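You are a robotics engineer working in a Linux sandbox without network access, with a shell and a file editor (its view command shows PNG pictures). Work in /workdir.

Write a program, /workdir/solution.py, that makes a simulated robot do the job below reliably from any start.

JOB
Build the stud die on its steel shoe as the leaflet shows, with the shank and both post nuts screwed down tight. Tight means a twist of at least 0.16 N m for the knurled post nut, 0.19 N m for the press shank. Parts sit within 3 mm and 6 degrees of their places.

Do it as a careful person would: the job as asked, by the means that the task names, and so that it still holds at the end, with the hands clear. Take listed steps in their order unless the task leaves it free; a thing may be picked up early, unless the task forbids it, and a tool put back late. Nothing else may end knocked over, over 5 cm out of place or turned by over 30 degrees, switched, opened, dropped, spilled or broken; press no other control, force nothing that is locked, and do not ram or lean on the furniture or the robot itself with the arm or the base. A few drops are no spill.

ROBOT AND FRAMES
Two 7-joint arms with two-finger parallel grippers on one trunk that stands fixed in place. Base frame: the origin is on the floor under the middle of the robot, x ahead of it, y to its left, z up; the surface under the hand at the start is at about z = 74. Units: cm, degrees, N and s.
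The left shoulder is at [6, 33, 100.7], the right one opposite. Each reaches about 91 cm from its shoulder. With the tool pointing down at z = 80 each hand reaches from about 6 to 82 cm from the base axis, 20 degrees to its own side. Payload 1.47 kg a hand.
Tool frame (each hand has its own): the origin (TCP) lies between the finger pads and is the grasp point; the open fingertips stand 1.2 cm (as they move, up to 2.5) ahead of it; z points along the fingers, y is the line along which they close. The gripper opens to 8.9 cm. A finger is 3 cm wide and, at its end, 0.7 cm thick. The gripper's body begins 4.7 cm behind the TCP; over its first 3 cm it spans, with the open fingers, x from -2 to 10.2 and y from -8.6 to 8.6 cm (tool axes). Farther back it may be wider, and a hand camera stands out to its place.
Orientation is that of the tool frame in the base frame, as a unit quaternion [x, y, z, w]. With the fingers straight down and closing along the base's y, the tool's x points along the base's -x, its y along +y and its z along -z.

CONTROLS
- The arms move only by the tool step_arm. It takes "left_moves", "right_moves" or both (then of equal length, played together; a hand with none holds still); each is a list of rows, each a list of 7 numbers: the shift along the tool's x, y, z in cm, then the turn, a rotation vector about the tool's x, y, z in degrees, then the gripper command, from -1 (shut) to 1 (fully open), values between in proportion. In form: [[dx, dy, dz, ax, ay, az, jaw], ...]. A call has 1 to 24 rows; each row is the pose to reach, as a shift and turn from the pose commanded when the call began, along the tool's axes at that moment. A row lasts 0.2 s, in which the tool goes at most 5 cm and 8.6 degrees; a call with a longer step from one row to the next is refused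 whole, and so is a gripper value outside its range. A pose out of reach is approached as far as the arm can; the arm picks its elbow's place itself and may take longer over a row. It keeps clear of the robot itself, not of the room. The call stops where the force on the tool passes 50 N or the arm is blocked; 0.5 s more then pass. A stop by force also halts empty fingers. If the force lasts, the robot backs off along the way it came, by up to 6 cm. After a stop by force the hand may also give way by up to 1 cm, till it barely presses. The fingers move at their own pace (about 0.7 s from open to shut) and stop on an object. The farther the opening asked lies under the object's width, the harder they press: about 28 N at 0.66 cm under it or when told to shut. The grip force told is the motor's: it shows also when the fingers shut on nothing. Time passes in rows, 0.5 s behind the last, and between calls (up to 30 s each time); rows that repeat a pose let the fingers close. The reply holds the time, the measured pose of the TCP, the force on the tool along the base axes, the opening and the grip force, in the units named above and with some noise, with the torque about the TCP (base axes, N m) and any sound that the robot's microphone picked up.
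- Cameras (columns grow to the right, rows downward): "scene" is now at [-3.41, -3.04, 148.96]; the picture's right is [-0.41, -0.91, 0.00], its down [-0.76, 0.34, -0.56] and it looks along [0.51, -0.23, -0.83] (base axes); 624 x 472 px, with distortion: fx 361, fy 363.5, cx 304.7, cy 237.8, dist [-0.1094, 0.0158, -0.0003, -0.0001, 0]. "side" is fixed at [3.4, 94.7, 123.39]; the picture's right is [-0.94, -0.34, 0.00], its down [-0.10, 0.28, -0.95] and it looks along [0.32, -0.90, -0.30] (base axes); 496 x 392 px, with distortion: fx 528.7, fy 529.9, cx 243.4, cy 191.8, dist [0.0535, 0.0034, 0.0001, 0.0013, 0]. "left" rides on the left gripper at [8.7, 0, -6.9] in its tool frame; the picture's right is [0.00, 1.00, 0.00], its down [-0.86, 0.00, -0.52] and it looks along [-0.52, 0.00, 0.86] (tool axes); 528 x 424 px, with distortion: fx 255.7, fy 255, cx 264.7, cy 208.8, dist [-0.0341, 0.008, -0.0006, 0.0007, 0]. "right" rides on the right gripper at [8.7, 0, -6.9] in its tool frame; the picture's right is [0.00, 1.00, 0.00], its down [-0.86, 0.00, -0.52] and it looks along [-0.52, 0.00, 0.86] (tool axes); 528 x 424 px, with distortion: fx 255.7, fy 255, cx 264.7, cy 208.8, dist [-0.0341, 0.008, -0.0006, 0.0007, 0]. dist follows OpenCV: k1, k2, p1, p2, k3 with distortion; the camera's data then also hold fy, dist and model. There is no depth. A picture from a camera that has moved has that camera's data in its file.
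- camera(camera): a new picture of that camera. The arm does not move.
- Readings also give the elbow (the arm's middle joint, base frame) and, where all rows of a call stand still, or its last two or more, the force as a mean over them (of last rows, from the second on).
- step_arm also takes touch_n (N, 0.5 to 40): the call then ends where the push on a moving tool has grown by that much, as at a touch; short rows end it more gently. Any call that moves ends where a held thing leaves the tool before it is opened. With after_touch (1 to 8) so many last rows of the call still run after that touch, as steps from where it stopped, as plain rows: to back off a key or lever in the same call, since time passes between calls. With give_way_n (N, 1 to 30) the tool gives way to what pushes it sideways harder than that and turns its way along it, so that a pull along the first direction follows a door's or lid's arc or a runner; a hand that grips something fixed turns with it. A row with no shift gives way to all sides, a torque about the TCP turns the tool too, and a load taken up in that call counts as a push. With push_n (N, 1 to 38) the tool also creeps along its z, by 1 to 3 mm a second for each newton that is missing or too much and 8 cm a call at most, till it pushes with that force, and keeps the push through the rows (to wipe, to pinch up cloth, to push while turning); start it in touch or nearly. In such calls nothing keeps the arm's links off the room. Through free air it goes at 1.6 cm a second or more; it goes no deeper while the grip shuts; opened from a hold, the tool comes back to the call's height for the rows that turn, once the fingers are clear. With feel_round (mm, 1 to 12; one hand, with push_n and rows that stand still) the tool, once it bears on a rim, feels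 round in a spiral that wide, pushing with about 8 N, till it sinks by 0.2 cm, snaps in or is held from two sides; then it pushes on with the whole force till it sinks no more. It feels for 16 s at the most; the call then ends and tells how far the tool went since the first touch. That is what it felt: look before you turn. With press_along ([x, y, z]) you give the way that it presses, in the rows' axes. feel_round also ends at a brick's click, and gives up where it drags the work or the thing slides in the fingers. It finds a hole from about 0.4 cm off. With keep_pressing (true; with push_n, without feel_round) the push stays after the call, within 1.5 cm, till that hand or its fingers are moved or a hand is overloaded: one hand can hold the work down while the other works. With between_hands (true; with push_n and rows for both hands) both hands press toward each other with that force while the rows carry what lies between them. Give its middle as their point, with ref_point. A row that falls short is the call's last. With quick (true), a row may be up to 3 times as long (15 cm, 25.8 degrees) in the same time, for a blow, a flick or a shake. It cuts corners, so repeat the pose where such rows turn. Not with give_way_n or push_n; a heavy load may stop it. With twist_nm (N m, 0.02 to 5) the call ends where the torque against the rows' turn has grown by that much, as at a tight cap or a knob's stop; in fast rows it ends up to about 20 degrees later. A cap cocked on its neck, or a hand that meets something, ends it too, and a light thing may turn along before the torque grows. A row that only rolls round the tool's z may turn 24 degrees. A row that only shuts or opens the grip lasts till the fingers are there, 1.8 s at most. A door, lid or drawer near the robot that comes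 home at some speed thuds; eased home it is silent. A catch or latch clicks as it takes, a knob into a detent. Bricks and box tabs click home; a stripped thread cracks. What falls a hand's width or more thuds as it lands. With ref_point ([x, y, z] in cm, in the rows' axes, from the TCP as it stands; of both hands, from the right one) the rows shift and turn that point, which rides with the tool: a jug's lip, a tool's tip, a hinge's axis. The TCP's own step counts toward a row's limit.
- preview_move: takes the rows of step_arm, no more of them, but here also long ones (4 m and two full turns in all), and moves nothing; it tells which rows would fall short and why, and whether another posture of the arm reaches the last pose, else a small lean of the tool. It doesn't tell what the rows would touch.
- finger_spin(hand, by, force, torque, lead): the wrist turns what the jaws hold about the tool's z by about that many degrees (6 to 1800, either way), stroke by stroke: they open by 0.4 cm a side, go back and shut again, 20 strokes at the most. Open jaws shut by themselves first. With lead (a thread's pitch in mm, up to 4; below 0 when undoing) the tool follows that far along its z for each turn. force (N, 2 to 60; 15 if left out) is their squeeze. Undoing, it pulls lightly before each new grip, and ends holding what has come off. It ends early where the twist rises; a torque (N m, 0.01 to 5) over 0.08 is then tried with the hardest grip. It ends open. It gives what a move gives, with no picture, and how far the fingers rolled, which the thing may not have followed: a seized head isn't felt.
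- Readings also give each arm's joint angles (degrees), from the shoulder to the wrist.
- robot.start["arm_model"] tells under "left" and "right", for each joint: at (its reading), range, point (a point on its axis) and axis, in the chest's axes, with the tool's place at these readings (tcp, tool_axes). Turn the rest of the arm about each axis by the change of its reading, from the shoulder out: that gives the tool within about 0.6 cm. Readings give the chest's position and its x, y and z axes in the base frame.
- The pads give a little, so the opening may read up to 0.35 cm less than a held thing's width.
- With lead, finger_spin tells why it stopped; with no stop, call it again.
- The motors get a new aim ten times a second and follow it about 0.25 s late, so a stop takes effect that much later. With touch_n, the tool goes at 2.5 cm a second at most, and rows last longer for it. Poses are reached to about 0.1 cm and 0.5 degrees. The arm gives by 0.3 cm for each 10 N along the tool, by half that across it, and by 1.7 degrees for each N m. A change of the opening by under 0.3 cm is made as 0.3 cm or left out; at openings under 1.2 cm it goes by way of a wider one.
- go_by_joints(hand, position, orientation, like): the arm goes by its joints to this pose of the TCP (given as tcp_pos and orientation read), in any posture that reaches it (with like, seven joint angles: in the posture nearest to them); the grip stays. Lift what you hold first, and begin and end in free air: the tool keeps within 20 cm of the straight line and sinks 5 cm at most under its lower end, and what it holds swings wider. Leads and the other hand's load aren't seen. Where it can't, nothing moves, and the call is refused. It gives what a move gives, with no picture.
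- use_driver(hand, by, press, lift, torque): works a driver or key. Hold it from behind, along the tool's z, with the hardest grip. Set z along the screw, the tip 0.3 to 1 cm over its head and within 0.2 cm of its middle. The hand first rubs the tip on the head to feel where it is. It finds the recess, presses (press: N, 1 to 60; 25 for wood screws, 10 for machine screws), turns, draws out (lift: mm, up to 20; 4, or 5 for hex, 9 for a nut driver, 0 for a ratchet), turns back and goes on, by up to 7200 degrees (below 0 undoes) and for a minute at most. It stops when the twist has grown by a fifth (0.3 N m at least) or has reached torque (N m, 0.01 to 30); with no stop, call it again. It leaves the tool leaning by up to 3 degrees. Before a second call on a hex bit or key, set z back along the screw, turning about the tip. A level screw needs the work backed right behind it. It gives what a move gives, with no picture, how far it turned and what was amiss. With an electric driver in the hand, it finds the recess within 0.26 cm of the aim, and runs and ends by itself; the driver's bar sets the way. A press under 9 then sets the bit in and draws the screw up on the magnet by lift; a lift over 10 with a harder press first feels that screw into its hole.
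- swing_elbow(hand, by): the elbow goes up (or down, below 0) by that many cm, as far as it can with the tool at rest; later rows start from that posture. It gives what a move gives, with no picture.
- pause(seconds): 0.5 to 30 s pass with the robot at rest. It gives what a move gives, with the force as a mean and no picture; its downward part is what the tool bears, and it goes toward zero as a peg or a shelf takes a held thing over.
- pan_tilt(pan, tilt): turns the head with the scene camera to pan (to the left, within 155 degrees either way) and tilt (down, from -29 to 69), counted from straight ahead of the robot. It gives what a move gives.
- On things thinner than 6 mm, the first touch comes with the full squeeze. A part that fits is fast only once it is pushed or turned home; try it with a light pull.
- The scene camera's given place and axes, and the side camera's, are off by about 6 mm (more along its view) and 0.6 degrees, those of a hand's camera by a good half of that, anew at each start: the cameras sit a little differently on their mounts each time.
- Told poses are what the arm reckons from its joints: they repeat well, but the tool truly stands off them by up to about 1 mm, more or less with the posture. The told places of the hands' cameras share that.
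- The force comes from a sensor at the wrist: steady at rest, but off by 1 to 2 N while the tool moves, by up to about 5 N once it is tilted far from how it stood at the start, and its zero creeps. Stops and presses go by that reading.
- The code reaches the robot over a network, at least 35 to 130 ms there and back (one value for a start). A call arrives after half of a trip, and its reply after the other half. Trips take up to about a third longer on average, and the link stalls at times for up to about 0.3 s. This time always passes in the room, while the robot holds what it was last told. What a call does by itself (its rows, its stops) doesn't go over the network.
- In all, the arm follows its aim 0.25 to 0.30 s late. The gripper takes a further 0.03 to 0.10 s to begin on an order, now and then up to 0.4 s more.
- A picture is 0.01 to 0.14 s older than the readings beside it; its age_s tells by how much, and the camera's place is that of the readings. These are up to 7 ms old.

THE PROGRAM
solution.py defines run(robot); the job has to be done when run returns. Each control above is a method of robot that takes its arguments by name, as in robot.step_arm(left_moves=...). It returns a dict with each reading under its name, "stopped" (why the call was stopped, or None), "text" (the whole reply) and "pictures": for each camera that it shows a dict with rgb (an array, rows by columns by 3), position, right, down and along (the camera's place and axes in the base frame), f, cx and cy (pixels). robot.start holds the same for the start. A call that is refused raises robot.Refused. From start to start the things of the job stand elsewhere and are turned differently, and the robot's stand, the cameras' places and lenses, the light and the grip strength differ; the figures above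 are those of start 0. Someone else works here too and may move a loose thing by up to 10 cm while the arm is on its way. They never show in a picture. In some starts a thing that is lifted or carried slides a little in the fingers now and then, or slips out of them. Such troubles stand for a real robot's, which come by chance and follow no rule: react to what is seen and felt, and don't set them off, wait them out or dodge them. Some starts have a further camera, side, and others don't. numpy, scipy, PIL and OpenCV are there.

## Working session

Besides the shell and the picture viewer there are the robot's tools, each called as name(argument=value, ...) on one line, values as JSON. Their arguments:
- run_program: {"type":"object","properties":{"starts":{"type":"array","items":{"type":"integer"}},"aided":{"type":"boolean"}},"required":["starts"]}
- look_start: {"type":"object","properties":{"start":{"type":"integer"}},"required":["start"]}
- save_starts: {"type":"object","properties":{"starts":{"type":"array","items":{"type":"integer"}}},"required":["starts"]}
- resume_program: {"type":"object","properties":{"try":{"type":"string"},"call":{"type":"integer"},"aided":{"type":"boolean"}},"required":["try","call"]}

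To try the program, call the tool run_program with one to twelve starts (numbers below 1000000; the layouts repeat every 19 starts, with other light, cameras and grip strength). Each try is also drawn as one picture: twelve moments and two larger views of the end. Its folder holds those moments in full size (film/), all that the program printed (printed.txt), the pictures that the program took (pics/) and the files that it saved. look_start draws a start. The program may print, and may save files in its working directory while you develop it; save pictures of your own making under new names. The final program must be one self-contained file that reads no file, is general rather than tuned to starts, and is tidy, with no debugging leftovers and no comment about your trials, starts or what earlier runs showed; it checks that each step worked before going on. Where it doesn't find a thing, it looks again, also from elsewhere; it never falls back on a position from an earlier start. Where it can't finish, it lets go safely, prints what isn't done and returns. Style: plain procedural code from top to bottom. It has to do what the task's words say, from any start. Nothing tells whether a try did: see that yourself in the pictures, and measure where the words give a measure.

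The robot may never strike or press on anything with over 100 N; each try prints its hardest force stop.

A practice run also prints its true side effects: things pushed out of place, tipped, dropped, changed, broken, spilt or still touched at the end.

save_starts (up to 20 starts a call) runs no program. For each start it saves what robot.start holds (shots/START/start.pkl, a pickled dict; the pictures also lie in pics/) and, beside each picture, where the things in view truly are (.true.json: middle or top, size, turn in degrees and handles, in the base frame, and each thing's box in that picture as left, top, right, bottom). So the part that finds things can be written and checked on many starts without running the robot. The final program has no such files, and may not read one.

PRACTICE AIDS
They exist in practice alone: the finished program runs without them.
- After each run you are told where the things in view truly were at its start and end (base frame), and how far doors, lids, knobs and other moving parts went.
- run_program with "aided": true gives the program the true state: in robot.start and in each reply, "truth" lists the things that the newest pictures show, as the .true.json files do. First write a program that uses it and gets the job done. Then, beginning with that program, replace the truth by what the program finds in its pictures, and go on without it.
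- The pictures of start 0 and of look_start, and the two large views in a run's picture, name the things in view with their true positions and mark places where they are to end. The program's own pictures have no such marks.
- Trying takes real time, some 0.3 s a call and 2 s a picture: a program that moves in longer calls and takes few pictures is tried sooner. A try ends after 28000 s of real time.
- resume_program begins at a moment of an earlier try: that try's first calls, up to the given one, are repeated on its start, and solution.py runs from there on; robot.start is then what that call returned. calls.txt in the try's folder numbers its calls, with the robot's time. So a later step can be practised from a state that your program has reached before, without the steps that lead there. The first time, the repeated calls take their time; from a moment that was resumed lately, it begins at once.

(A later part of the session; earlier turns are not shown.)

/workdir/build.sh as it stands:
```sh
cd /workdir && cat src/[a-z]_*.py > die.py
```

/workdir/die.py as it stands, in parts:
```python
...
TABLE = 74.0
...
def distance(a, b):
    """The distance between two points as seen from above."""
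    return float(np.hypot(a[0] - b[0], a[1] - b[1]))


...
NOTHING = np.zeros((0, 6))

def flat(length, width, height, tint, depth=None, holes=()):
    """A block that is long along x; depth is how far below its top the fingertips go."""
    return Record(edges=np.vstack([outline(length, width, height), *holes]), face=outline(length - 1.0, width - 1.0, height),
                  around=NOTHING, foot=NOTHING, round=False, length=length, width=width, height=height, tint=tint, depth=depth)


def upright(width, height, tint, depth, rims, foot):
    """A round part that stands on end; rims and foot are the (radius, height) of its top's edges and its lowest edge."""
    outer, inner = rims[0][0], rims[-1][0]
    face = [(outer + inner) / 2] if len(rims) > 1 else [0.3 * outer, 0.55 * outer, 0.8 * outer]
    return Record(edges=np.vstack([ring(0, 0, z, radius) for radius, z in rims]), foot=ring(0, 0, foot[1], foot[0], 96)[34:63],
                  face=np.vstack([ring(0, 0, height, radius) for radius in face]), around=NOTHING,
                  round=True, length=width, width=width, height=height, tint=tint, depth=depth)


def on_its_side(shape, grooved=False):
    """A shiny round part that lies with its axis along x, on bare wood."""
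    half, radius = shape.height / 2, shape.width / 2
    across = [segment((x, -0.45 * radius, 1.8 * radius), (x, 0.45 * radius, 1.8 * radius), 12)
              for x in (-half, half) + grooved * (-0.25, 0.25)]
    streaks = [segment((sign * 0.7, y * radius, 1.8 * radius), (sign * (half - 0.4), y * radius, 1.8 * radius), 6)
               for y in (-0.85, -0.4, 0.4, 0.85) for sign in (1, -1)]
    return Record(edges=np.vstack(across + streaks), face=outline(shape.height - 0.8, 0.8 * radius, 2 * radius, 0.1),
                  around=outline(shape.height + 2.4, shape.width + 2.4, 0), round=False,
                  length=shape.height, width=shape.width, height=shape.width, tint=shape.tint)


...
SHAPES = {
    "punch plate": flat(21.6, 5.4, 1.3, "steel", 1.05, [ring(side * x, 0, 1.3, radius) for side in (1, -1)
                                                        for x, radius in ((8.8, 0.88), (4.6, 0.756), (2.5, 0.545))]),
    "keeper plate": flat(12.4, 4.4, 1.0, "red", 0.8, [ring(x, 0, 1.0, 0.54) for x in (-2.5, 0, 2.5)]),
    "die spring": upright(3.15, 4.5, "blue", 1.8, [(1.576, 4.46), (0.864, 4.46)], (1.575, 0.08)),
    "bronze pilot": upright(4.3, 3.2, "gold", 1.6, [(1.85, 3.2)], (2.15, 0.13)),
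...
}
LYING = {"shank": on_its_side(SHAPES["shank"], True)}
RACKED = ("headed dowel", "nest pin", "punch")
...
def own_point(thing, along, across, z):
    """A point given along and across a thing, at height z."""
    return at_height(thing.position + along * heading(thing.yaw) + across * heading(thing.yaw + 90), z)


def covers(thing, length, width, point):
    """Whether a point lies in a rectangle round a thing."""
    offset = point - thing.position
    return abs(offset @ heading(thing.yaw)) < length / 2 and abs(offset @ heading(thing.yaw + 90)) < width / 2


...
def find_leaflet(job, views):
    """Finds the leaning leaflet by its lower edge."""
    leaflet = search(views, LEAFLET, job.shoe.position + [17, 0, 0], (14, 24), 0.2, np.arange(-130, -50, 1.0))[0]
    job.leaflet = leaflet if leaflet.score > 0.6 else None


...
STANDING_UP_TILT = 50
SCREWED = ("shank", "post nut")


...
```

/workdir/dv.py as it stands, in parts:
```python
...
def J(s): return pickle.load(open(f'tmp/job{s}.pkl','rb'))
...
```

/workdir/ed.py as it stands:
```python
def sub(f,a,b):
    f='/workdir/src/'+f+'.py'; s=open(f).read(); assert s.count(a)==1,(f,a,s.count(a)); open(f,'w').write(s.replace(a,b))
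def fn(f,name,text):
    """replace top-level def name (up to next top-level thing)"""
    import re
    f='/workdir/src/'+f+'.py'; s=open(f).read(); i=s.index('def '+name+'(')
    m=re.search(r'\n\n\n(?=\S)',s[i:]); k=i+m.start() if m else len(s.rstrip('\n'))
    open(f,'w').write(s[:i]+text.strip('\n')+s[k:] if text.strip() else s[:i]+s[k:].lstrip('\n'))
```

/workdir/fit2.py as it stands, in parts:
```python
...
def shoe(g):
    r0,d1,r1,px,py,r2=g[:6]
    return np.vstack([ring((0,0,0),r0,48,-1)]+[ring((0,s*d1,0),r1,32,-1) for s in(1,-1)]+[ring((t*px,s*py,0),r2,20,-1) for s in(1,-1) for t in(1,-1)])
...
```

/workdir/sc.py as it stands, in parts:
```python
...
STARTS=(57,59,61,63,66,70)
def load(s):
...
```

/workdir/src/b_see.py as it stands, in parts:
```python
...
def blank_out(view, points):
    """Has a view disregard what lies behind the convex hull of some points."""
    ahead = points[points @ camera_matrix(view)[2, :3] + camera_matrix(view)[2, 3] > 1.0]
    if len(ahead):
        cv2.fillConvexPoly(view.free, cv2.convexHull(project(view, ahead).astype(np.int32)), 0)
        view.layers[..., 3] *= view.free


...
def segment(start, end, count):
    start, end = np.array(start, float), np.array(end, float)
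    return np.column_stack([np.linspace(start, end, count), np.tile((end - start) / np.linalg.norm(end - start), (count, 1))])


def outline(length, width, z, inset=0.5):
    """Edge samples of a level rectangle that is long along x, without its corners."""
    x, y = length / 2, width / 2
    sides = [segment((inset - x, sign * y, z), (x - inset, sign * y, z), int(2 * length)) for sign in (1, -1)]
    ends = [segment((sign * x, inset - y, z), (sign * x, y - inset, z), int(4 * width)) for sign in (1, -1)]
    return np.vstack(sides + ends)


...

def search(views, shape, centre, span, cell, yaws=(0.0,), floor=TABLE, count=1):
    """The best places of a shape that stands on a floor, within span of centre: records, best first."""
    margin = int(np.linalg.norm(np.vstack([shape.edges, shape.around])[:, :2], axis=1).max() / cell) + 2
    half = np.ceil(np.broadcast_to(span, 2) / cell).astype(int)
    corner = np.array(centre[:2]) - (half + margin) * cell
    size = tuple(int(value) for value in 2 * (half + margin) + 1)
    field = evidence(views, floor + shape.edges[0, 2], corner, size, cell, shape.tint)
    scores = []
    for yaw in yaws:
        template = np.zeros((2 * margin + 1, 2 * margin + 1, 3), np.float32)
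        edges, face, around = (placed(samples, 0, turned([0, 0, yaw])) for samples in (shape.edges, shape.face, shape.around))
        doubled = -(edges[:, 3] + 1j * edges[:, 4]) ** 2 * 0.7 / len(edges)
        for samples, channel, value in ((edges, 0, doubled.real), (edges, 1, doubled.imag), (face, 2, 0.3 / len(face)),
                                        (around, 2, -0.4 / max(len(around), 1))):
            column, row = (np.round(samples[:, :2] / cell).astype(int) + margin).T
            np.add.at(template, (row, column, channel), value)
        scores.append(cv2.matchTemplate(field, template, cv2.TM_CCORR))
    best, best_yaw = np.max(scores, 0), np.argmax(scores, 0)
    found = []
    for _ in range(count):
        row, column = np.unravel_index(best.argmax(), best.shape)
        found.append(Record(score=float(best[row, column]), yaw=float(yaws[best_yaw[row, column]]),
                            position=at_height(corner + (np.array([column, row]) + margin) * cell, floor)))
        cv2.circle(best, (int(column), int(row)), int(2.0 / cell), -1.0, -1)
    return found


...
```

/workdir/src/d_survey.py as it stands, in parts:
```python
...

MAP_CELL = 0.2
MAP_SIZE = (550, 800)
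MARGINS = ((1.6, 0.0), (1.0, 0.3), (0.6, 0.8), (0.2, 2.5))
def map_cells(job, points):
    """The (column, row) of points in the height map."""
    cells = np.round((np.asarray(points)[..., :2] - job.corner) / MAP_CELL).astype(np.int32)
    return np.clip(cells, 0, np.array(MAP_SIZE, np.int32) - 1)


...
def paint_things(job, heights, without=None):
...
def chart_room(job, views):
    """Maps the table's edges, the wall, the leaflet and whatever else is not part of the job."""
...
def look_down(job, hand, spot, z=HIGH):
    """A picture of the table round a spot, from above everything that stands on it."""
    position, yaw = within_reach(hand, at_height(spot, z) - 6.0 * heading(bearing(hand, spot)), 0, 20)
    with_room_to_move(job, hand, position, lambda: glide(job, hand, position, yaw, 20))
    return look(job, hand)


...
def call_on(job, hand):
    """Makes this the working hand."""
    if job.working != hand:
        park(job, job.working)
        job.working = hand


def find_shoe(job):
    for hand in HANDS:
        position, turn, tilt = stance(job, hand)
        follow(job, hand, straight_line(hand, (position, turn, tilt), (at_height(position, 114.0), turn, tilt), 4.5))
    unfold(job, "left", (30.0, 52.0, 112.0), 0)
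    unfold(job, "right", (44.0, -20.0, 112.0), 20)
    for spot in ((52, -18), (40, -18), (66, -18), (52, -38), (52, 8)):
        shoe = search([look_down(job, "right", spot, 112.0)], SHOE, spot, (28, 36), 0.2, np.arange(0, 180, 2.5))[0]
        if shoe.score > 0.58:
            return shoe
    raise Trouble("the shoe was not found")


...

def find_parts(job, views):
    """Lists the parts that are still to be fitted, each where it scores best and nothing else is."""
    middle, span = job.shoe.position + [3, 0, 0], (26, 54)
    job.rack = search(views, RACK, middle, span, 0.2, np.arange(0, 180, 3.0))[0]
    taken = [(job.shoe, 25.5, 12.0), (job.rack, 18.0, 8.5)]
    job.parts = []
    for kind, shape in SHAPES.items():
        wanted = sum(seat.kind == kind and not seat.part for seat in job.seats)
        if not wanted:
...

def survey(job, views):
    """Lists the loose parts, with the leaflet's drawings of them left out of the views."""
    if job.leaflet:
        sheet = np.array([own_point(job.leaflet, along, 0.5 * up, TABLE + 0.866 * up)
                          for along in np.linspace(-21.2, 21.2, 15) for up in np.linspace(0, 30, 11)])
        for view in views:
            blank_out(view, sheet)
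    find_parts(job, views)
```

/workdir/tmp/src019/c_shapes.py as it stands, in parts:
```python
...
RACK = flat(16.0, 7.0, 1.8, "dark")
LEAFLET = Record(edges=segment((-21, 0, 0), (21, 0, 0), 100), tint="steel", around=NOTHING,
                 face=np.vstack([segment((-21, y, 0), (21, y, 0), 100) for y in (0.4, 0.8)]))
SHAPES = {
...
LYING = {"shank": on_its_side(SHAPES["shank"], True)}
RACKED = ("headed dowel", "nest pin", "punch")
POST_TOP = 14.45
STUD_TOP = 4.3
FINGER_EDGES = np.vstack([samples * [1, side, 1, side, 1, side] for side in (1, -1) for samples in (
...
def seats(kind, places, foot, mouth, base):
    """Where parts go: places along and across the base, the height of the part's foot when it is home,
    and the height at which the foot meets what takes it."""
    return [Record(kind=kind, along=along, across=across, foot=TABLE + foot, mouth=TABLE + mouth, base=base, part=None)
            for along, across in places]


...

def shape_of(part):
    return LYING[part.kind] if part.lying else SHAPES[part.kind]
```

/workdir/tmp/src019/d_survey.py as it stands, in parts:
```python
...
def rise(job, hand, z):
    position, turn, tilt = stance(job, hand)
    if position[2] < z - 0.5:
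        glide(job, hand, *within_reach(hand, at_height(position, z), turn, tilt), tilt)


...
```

View /workdir/start0/pics/000_scene.png

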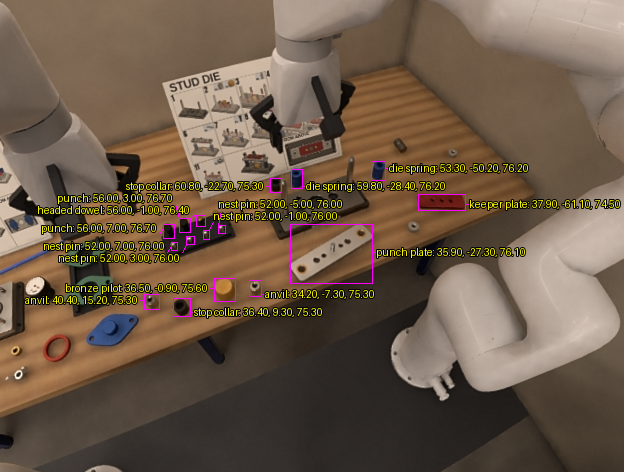

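```bash
cd /workdir; cp -r src tmp/src020; cat > e1.py <<'EOF'
from ed import *
fn('c_shapes','flat','''
def flat(length, width, height, tint, depth=None, holes=()):
    """A block that is long along x; depth is how far below its top the fingertips go."""
    return Record(edges=np.vstack([outline(length, width, height), *holes]), face=outline(length - 1.0, width - 1.0, height),
                  around=NOTHING, foot=NOTHING, round=False, length=length, width=width, height=height, tint=tint,
                  depth=depth, cell=0.2, yaws=np.arange(0, 180, 3.0))
''')
sub('c_shapes','''round=True, length=width, width=width, height=height, tint=tint, depth=depth)''',
'''round=True, length=width, width=width, height=height, tint=tint, depth=depth, cell=0.1, yaws=(0.0,))''')
fn('c_shapes','on_its_side','''
def on_its_side(shape, lanes, steps=(), grooves=(), slope=0.0):
    """A round part that lies with its top toward x and raised by slope.

    lanes tell where outlines, gleams and shades run along it, in radii from its axis; steps are the
    (radius, end) of its narrower lengths from the foot on, and grooves the places of lines across it.
    """
    half, outermost = shape.height / 2, max(lanes)
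    radii, ends = zip(*steps, (shape.width / 2, shape.height))
    z, margin = np.mean(radii) * (1.0 if outermost == 1 else 1.8), 0.45 if outermost == 1 else 1.1

    def along(offset, inset):
        return [segment((start + inset - half, sign * offset(radius), z), (end - inset - half, sign * offset(radius), z),
                        int(6 * (end - start))) for radius, start, end in zip(radii, (0, *ends), ends) for sign in (1, -1)]

    def across(x, share):
        radius = radii[0 if x < 0 else -1]
        return segment((x, -share * radius, z), (x, share * radius, z), int(16 * radius / outermost ** 2))

    edges = [line for lane in lanes for line in along(lambda radius: lane * radius, 0.2)]
    edges += [across(x, 0.8 * outermost ** 3) for x in (-half, half, *grooves)]
    around = along(lambda radius: radius + margin, 0.1) + [across(sign * (half + margin + 0.2), 1) for sign in (1, -1)]
    return Record(edges=np.vstack(edges), face=np.vstack(along(lambda radius: 0.45 * outermost * radius, 0.3)),
                  around=np.vstack(around), round=False, length=shape.height, width=shape.width, height=shape.width,
                  tint=shape.tint, slope=slope, cell=0.15, yaws=np.arange(0, 360 if steps else 180, 10.0))
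''')
sub('c_shapes','''LYING = {"shank": on_its_side(SHAPES["shank"], True)}''','''LYING = {kind: on_its_side(SHAPES[kind], **looks) for kind, looks in {
    "die spring": dict(lanes=(1,)), "bronze pilot": dict(lanes=(0.5, 1)), "stop collar": dict(lanes=(0.5, 1)),
    "anvil": dict(lanes=(0.4, 0.85)), "shank": dict(lanes=(0.4, 0.85), grooves=(-0.25, 0.25)),
    "nest pin": dict(lanes=(0.5, 0.7)), "headed dowel": dict(lanes=(1,), steps=[(0.5, 3.0)], slope=6.0),
    "punch": dict(lanes=(1,), steps=[(0.47, 1.1), (0.7, 3.9)], slope=8.0)}.items()}''')
EOF
python3 e1.py; sh build.sh; cat dv.py
cat > t20.py <<'EOF'
from sc import *
import sys,time
for s in STARTS:
    job,first,second,truth=load(s)
    sheet=np.array([own_point(job.leaflet,along,0.5*up,TABLE+0.866*up) for along in np.linspace(-21.2,21.2,15) for up in np.linspace(0,30,11)])
    for v in second: blank_out(v,sheet)
    o=[];t0=time.time()
    for kind in sys.argv[1:] or ('nest pin','anvil','stop collar','die spring','punch','headed dowel','bronze pilot'):
        sh=LYING[kind]
        F=search(second,sh,job.shoe.position+[3,0,0],(26,54),0.15,sh.yaws,count=25)
        tr=[];fa=[]
        for f in F:
            old=search(first,sh,f.position,0.3,0.15,[f.yaw])[0].score
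            near=min(truth,key=lambda t:distance(t['centre'],f.position)); d=distance(near['centre'],f.position)
            if d<1.2 and near['name']==kind and 45<near['tilt']<135: tr.append('%d/%d(%.1f,%d)'%(100*f.score,100*old,d,f.yaw))
            else: fa.append((1.5*f.score-.5*old,'%d/%d%s'%(100*f.score,100*old,near['name'].split()[-1][:3] if d<3 else '?')))
        o.append('%s(%d) %s | %s'%(kind.split()[-1],sum(t['name']==kind and 45<t['tilt']<135 and t['centre'][2]>73 for t in truth),' '.join(tr),' '.join(b for a,b in sorted(fa)[::-1][:3])))
    print(s,round(time.time()-t0),'\n   '+'\n   '.join(o))
EOF
python3 t20.py
```

```text
import pickle,numpy as np,cv2
from die import *
np.set_printoptions(suppress=True,linewidth=200,precision=3)
def J(s): return pickle.load(open(f'tmp/job{s}.pkl','rb'))
def show(view,edges=None,box=None,S=3,mount=None,centre=None,half=60):
    im=(np.clip(view.image*1.25,0,1)**0.65*255).astype(np.uint8)[:,:,::-1]
    if centre is not None:
        u=project(view,np.array([centre],float))[0].astype(int); box=(u[0]-half,u[1]-half,u[0]+half,u[1]+half)
    x0,y0,x1,y1=box or (0,0,528,424)
    im=cv2.warpAffine(np.ascontiguousarray(im),np.array([[S,0,(.5-x0)*S-.5],[0,S,(.5-y0)*S-.5]]),(int((x1-x0)*S),int((y1-y0)*S)),flags=cv2.INTER_CUBIC)
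    if edges is not None:
        for u in project(view,edges[:,:3],mount):
            if np.abs(u).max()<3000: cv2.circle(im,tuple(np.round((u-[x0,y0]+.5)*S-.5).astype(int).tolist()),1,(0,255,0),-1)
    return im
def tile(ims,cols,out='tmp/m.png',labels=None):
    h=max(i.shape[0] for i in ims); w=max(i.shape[1] for i in ims); M=np.zeros(((len(ims)+cols-1)//cols*h,cols*w,3),np.uint8)
    for k,i in enumerate(ims):
        M[k//cols*h:k//cols*h+i.shape[0],k%cols*w:k%cols*w+i.shape[1]]=i
        if labels: cv2.putText(M,str(labels[k]),(k%cols*w+3,k//cols*h+12),0,0.42,(0,255,255),1)
    cv2.imwrite(out,M)
57 9 
   pin(3) 70/4(0.2,110) 70/3(0.1,50) 69/0(0.1,130) | 61/0pun 58/6anv 57/4anv
   anvil(2) 71/1(0.2,90) 64/0(0.1,80) | 74/0col 65/-2col 39/4spr
   collar(2) 60/0(0.5,60) 58/-1(0.2,160) | 36/0pun 34/1pin 33/2spr
   spring(1) 71/0(0.2,30) | 38/1col 35/2spr 33/5col
   punch(2) 79/-1(0.1,190) 69/0(0.2,170) | 49/-2? 46/-3dow 54/53?
   dowel(1) 60/-13(0.2,170) | 57/-6? 39/-11pun 35/-7pun
   pilot(0)  | 28/-1spr 24/-6col 35/37pil
59 9 
   pin(1) 67/3(0.1,110) | 59/-1pun 56/-2pun 52/-10anv
   anvil(1) 68/0(0.2,60) | 74/-2col 67/1col 49/1anv
   collar(2) 60/-8(0.3,40) 55/1(0.1,90) | 36/3pun 33/-1pun 45/47?
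   spring(2) 69/1(0.1,30) 63/1(0.2,170) | 32/-1col 31/-1col 33/20?
   punch(2) 75/1(0.1,180) 71/-3(0.2,180) | 48/1dow 46/-1? 48/47?
   dowel(1) 48/-3(0.1,140) | 59/-2? 43/-5pun 36/-2pun
   pilot(0)  | 33/0spr 35/5pil 32/-2spr
61 9 
   pin(3) 79/0(0.1,50) 76/12(0.1,60) 74/3(0.2,60) | 59/7pun 56/3anv 48/0col
   anvil(2) 73/3(0.1,90) | 69/1col 48/1col 58/57?
   collar(1) 63/1(0.2,140) | 49/0col 38/0pun 50/49?
   spring(0)  | 38/1spr 35/0col 28/3col
   punch(2) 83/4(0.1,70) | 37/-1dow 37/0pin 51/50?
   dowel(1) 54/-5(0.2,200) | 42/-1pun 32/4pin 29/1pin
   pilot(0)  | 20/-9col 32/33? 30/29pil
63 9 
   pin(2) 82/4(0.0,60) 78/0(0.1,130) | 62/2anv 56/-1pun 54/2col
   anvil(1) 59/7(0.2,170) | 72/1col 69/2col 52/1anv
   collar(2) 60/1(0.2,100) 55/1(0.2,120) | 35/0pun 46/45? 28/-1spr
   spring(0)  | 37/2col 33/0spr 32/9spr
   punch(1) 78/-1(0.2,150) | 43/1? 42/0dow 32/-1col
   dowel(1) 54/-7(0.2,160) | 48/0? 36/-11pun 29/4col
   pilot(0)  | 35/-2pil 29/6col 30/28?
66 9 
   pin(2) 68/1(0.2,100) | 58/2anv 56/-2anv 52/-5col
   anvil(2) 61/0(0.1,140) 52/0(0.2,160) | 74/-1col 62/2col 37/2spr
   collar(2) 59/-1(0.0,0) 53/1(0.1,10) | 36/1pun 48/48? 45/43?
   spring(1) 72/4(0.1,120) | 44/1spr 35/2col 35/3spr
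   punch(1) 76/9(0.1,90) | 45/1dow 49/47? 33/3col
   dowel(1) 47/-10(0.2,180) | 37/4pun 40/39? 39/38?
   pilot(0)  | 33/0pil 25/-1spr 24/0col
70 9 
   pin(3) 79/-3(0.2,150) 75/0(0.1,10) 67/0(0.2,160) | 63/4pun 56/0pun 55/0anv
   anvil(1) 62/0(0.2,130) | 52/2anv 47/0col 46/1col
   collar(0)  | 51/0col 44/0col 37/2pun
   spring(1) 76/0(0.1,40) | 39/1spr 32/0spr 31/0spr
   punch(2) 80/-1(0.1,230) 69/-2(0.1,200) | 42/-5dow 44/0? 35/0pun
   dowel(1) 54/1(0.2,280) | 58/-2? 41/-6pun 38/-5pun
   pilot(0)  | 35/-2spr 31/1pil 25/6?
```

```bash
cd /workdir; cat t9.py | head -30; cat > t21.py <<'EOF'
from dv import *
import sys,types
old=types.ModuleType('old'); exec(open('runs/020_start57/code.txt').read(),old.__dict__)
def make(shape, lanes, steps=(), grooves=(), slope=0.0, ends=12, inset=0.3, per=5, margin0=1.1):
    half, outermost = shape.height / 2, max(lanes)
    radii, stops = zip(*steps, (shape.width / 2, shape.height))
    z, margin = np.mean(radii) * (1.0 if outermost == 1 else 1.8), 0.45 if outermost == 1 else margin0
    def along(offset, inset):
        return [segment((start + inset - half, sign * offset(radius), z), (end - inset - half, sign * offset(radius), z),
                        int(per * (end - start))) for radius, start, end in zip(radii, (0, *stops), stops) for sign in (1, -1)]
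    def across(x, share):
        radius = radii[0 if x < 0 else -1]
        return segment((x, -share * radius, z), (x, share * radius, z), int(ends*radius))
    edges = [line for lane in lanes for line in along(lambda radius: lane * radius, inset)]
    edges += [across(x, 0.8 if outermost==1 else .45) for x in (-half, half, *grooves)]
    around = along(lambda radius: radius + margin, 0.1) + [across(sign * (half + margin + 0.2), 1) for sign in (1, -1)]
    return Record(edges=np.vstack(edges), face=np.vstack(along(lambda radius: 0.35 * radius, 0.4)),
                  around=np.vstack(around), round=False, length=shape.height, width=shape.width, height=shape.width,
                  tint=shape.tint, slope=slope, cell=0.15, yaws=np.arange(0, 360 if steps else 180, 10.0))
if __name__=='__main__':
  T=[old.LYING['shank'],LYING['shank']]+[make(SHAPES['shank'],(.4,.85),grooves=(-.25,.25),ends=e,per=p) for e,p in ((10,5),(10,3),(12,4))]
  for s in range(19,38):
    j=J(s); views=j.views if hasattr(j,'views') else j.sweep
    find_leaflet(j,views)
    if j.leaflet:
        sheet=np.array([own_point(j.leaflet,along,0.5*up,TABLE+0.866*up) for along in np.linspace(-21.2,21.2,15) for up in np.linspace(0,30,11)])
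        for v in views: blank_out(v,sheet)
    o=[];ref=None
    for sh in T:
        F=search(views,sh,j.shoe.position+[3,0,0],(26,54),0.15,np.arange(0,180,10.),count=30)
        F=[f for f in F if not covers(j.shoe,25.5,12,f.position)]
        ref=ref or F[0]
        o.append('%d %d%s'%(100*F[0].score,100*F[1].score,'' if distance(F[0].position,ref.position)<.5 else '!'))
    print(s,' | '.join(o))
EOF
python3 -c "
from dv import *
print(vars(J(19)).keys())"
```

```text
from dv import *
import glob,json,time
def truth(s):
    T={}
    for f in glob.glob(f'shots/{s%19}/pics/*.true.json'):
        for t in json.load(open(f))['things']: T[(t['name'],tuple(t['centre']))]=t
    return list(T.values())
N={'punch plate':1,'keeper plate':1,'die spring':2,'bronze pilot':1,'stop collar':2,'anvil':2,'post nut':2,'shank':1,'nest pin':4,'punch':2,'headed dowel':2}
if __name__=='__main__':
  for s in range(19,38):
    j=J(s); T=truth(s); S=j.shoe.position; t0=time.time(); o=[]
    rack=search(j.views,RACK,S+[2,0,0],(26,52),.2,np.arange(0,180,3))[0]
    lf=search(j.views,LEAFLET,S+[17,0,0],(12,20),.2,np.arange(-130,-50,1.))[0]
    o.append('rack %.2f %s lf %.2f'%(rack.score,(rack.position-S)[:2].round(0),lf.score))
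    for k,sh in SHAPES.items():
        inr=k in('nest pin','punch','headed dowel'); rnd=sh.length==sh.width
        f=search(j.views,sh,rack.position if inr else S+[3,0,0],(4,8) if inr else (24,52),.1 if rnd else .2,(0,) if rnd else np.arange(0,180,3 if sh.length>5 else 10),TABLE+.3*inr,count=N[k]+8)
        tt=[t for t in T if t['name']==k]
        if len(tt)==N[k]:
            good=[g for g in f if min(distance(g.position,t['centre']) for t in tt)<.6]; bad=[g for g in f if min(distance(g.position,t['centre']) for t in tt)>(.6 if rnd else 8)]
            o.append('%s %s/%d'%(k.split()[-1][:3],'-' if len(good)<N[k] else int(100*good[N[k]-1].score),100*bad[0].score if bad else 0))
        else: o.append('%s %s'%(k.split()[-1][:3],','.join(str(int(100*g.score)) for g in f[:N[k]+1])))
    print(s,' '.join(o),round(time.time()-t0))
dict_keys(['robot', 'reading', 'opening', 'views', 'cal', 'mount', 'wood', 'shoe'])
```

```bash
cd /workdir; python3 t21.py
```

```text
19 60 42 | 52 38 | 57 36 | 55 38 | 56 38
20 60 42 | 50 39 | 59 37 | 55 39 | 54 39
21 69 42 | 61 38 | 68 36 | 63 39 | 64 38
22 66 40 | 57 36 | 64 35 | 60 37 | 61 37
23 65 41 | 57 37 | 62 37 | 60 36 | 60 37
24 56 41 | 48 36 | 53 36 | 48 37 | 49 37
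25 57 41 | 51 37 | 61 36 | 56 39 | 55 38
26 76 41 | 63 39 | 66 36 | 67 39 | 66 39
27 65 44 | 56 40 | 63 38 | 59 40 | 60 40
28 62 41 | 56 38 | 63 37 | 59 40 | 60 39
29 64 45 | 58 40 | 63 38 | 61 41 | 62 41
30 66 41 | 57 38 | 60 36 | 56 38 | 57 37
31 60 38 | 51 35 | 59 33 | 54 35 | 55 35
32 72 41 | 65 38 | 69 35 | 66 38 | 66 37
33 70 42 | 60 38 | 66 36 | 63 39 | 63 38
34 60 44 | 53 41 | 60 38 | 55 41 | 57 41
35 67 43 | 57 39 | 62 37 | 59 39 | 60 38
36 58 42 | 49 38 | 56 35 | 52 38 | 53 37
37 68 42 | 61 38 | 64 36 | 62 38 | 63 38
```

```bash
cd /workdir; cat > e2.py <<'EOF'
from ed import *
fn('c_shapes','on_its_side','''
def on_its_side(shape, lanes, steps=(), grooves=(), slope=0.0):
    """A round part that lies with its top toward x and raised by slope.

    lanes tell where its outline, gleams and shades run along it, in radii from its axis; a mirroring
    part shows no outline. steps are the (radius, end) of its narrower lengths from the foot on, and
    grooves the places of lines across it.
    """
    half, (radii, ends) = shape.height / 2, zip(*steps, (shape.width / 2, shape.height))
    height, breadth, margin = (1.0, 0.8, 0.45) if 1 in lanes else (1.8, 0.45, 1.1)
    z = height * np.mean(radii)

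    def along(share, beyond, inset):
        return [segment((start + inset - half, y, z), (end - inset - half, y, z), int(5 * (end - start)))
                for radius, start, end in zip(radii, (0, *ends), ends) for y in (share * radius + beyond) * np.array([1, -1])]

    def across(x, share):
        radius = radii[0 if x < 0 else -1]
        return segment((x, -share * radius, z), (x, share * radius, z), int(10 * radius))

    edges = [line for lane in lanes for line in along(lane, 0, 0.3)] + [across(x, breadth) for x in (-half, half, *grooves)]
    around = along(1, margin, 0.1) + [across(sign * (half + margin + 0.2), 1) for sign in (1, -1)]
    return Record(edges=np.vstack(edges), face=np.vstack(along(0.35, 0, 0.4)), around=np.vstack(around), round=False,
                  length=shape.height, width=shape.width, height=shape.width, tint=shape.tint, slope=slope,
                  cell=0.15, yaws=np.arange(0, 360 if steps else 180, 10.0))
''')
sub('c_shapes','''base=base, part=None)
            for along, across in places]''','''base=base,
                   part=None, visited=False, fast=kind not in SCREWED) for along, across in places]''')
sub('c_shapes','''RACKED = ("headed dowel", "nest pin", "punch")
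''','''RACKED = ("headed dowel", "nest pin", "punch")
SCREWED = ("shank", "post nut")
''')
sub('e_handle','''SCREWED = ("shank", "post nut")
''','')
sub('c_shapes','''def shape_of(part):''','''def loose(kind, found, lying=False):
    """The record of a part that was found; tries lists the (tilt, yaw) of the tool in attempts to take it."""
    return Record(**vars(found), kind=kind, lying=lying, read=kind != "shank", stray=False, perched=False, tries=[])


def shape_of(part):''')

fn('d_survey','sweep','''
def sweep(job, hand, shift=(0, 0)):
    """Pictures of this hand's side of the table."""
    call_on(job, hand)
    job.opening[hand] = OPEN
    rise(job, hand, HIGH)
    return [look_down(job, hand, job.shoe.position[:2] + (x + shift[0], -MIRROR[hand] * (y + shift[1])))
            for x, y in ((-8, 10), (10, 10), (12, 36), (-8, 36))]
''')
fn('d_survey','find_parts','''
def blank_leaflet(job, views):
    """Leaves the leaflet, with its drawings of the parts, out of the views."""
    if job.leaflet:
        sheet = np.array([own_point(job.leaflet, along, 0.5 * up, TABLE + 0.866 * up)
                          for along in np.linspace(-21.2, 21.2, 15) for up in np.linspace(0, 30, 11)])
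        for view in views:
            blank_out(view, sheet)


def missing(job, kind):
    """How many parts of a kind are neither fitted nor known to be anywhere."""
    return sum(seat.kind == kind and not seat.part for seat in job.seats) - sum(part.kind == kind for part in job.parts)


def survey(job, views):
    """Finds the leaflet, the rack and the parts as they are laid out, each where it scores best and nothing else is."""
    leaflet = search(views, LEAFLET, job.shoe.position + [17, 0, 0], (14, 24))[0]
    job.leaflet = leaflet if leaflet.score > 0.6 else None
    blank_leaflet(job, views)
    job.rack = search(views, RACK, job.shoe.position, WORK_AREA)[0]
    taken = [(job.shoe, 25.5, 12.0), (job.rack, 18.0, 8.5)]
    for kind in SHAPES:
        shape = LYING[kind] if kind == "shank" else SHAPES[kind]
        area = (job.rack.position, 8, TABLE + 0.3) if kind in RACKED else (job.shoe.position, WORK_AREA, TABLE)
        scores = []  # DEV
        for found in search(views, shape, *area, count=60):
            blocked = any(covers(*place, found.position) for place in taken if place[0] is not job.rack or kind not in RACKED)
            if not blocked: scores.append(int(100 * found.score))  # DEV
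            if missing(job, kind) and found.score > 0.45 and not blocked:
                job.parts.append(loose(kind, found, kind == "shank"))
                taken.append((found, shape.length + 1.5, shape.width + 1.5))
        print(kind.split()[-1], scores[:sum(p.kind == kind for p in job.parts) + 1], end=" ")  # DEV
    print()  # DEV
    job.first_views = views
    chart_room(job, views)


def score_at(views, part):
    """How well views show a part where it is taken to be."""
    return search(views, shape_of(part), part.position, 0.4, part.position[2], [part.yaw])[0].score


def find_stray(job, views, kind):
    """The likeliest place and pose of a part that was moved or has fallen, or None.

    It has to rest on something, and counts for more where the first survey did not show it.
    """
    heights, strays = paint_things(job, np.full(MAP_SIZE[::-1], TABLE, np.float32)), []
    floors = [(job.shoe, WORK_AREA, 0.0, 0.0), (job.rack, 9, 1.8, 1.8), (job.rack, 8, 1.8, 0.3), (job.shoe, 13, 2.5, 2.5),
              (job.shoe, 6, 2.5, 1.3), (job.shoe, 11, 10.8, 10.8), (job.shoe, 7, 12.8, 12.8)]
    for thing, span, top, floor in floors:
        for lying in (False, True) if kind in LYING and top == floor else (False,):
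            for found in search(views, LYING[kind] if lying else SHAPES[kind], thing.position, span, TABLE + floor, count=25):
                column, row = map_cells(job, found.position)
                if found.score > 0.38 and abs(heights[row, column] - TABLE - top) < 0.2:
                    part = loose(kind, found, lying)
                    letdowns = sum(other.lying == lying and np.linalg.norm(other.position - part.position) < 1.0
                                   for other in job.unseen)
                    part.merit = part.score + 0.5 * (part.score - score_at(job.first_views, part)) - 0.2 * letdowns
                    part.stray = True
                    strays.append(part)
    print("  strays", kind, [(p.lying, np.round(p.position, 1).tolist(), p.yaw, round(p.score, 2), round(p.merit, 2)) for p in sorted(strays, key=lambda p: -p.merit)[:4]])  # DEV
    return max((part for part in strays if part.merit > 0.55), key=lambda part: part.merit, default=None)


def survey_again(job, attempt):
    """Looks whether the parts are still where they were, and searches for those that are not."""
    shift = ((0, 0), (4, -8), (-4, 8))[attempt % 3]
    views = [view for hand in sorted(HANDS, key=lambda hand: hand != job.working) for view in sweep(job, hand, shift)]
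    blank_leaflet(job, views)
    print("  again", [(p.kind.split()[-1], int(100 * p.score), int(100 * score_at(views, p))) for p in job.parts])  # DEV
    job.parts = [part for part in job.parts if score_at(views, part) > max(part.score - 0.15, 0.38)]
    for kind in SHAPES:
        for _ in range(missing(job, kind)):
            job.parts += filter(None, [find_stray(job, views, kind)])
''')
fn('d_survey','find_leaflet','')
import re
s=open('/workdir/src/d_survey.py').read()
i=s.rindex('def survey(job, views):'); s=s[:i].rstrip('\n')+'\n\n\n'
s=s.replace('MAP_CELL = 0.2\n','WORK_AREA = (28, 54)\nMAP_CELL = 0.2\n')
s=s.replace('SHOE, spot, (28, 36), 0.2, np.arange(0, 180, 2.5))[0]','SHOE, spot, (28, 36), yaws=np.arange(0, 180, 2.5))[0]')
open('/workdir/src/d_survey.py','w').write(s)
sub('c_shapes','''tint="steel", around=NOTHING,
''','''tint="steel", around=NOTHING, cell=0.2, yaws=np.arange(-130, -50, 1.0),
''')
sub('b_see','''def search(views, shape, centre, span, cell, yaws=(0.0,), floor=TABLE, count=1):
    """The best places of a shape that stands on a floor, within span of centre: records, best first."""
''','''def search(views, shape, centre, span, floor=TABLE, yaws=None, cell=None, count=1):
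    """The best places of a shape that rests on a floor, within span of centre: records, best first."""
    yaws, cell = shape.yaws if yaws is None else yaws, cell or shape.cell
''')
EOF
python3 e2.py; tail -c 300 src/d_survey.py | cat -A | tail -5; tail -c 200 src/c_shapes.py | cat -A | tail -4; grep -n "search(" src/*.py
```

```text
    for kind in SHAPES:$
        for _ in range(missing(job, kind)):$
            job.parts += filter(None, [find_stray(job, views, kind)])$
$
$
def shape_of(part):$
    return LYING[part.kind] if part.lying else SHAPES[part.kind]$
$
$
src/b_see.py:121:def search(views, shape, centre, span, floor=TABLE, yaws=None, cell=None, count=1):
src/d_survey.py:118:        shoe = search([look_down(job, "right", spot, 112.0)], SHOE, spot, (28, 36), yaws=np.arange(0, 180, 2.5))[0]
src/d_survey.py:174:    leaflet = search(views, LEAFLET, job.shoe.position + [17, 0, 0], (14, 24))[0]
src/d_survey.py:177:    job.rack = search(views, RACK, job.shoe.position, WORK_AREA)[0]
src/d_survey.py:183:        for found in search(views, shape, *area, count=60):
src/d_survey.py:197:    return search(views, shape_of(part), part.position, 0.4, part.position[2], [part.yaw])[0].score
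src/d_survey.py:210:            for found in search(views, LYING[kind] if lying else SHAPES[kind], thing.position, span, TABLE + floor, count=25):
src/e_handle.py:205:    found = search([view], shape, part.position, span, 0.06, yaws, part.position[2])[0]
```

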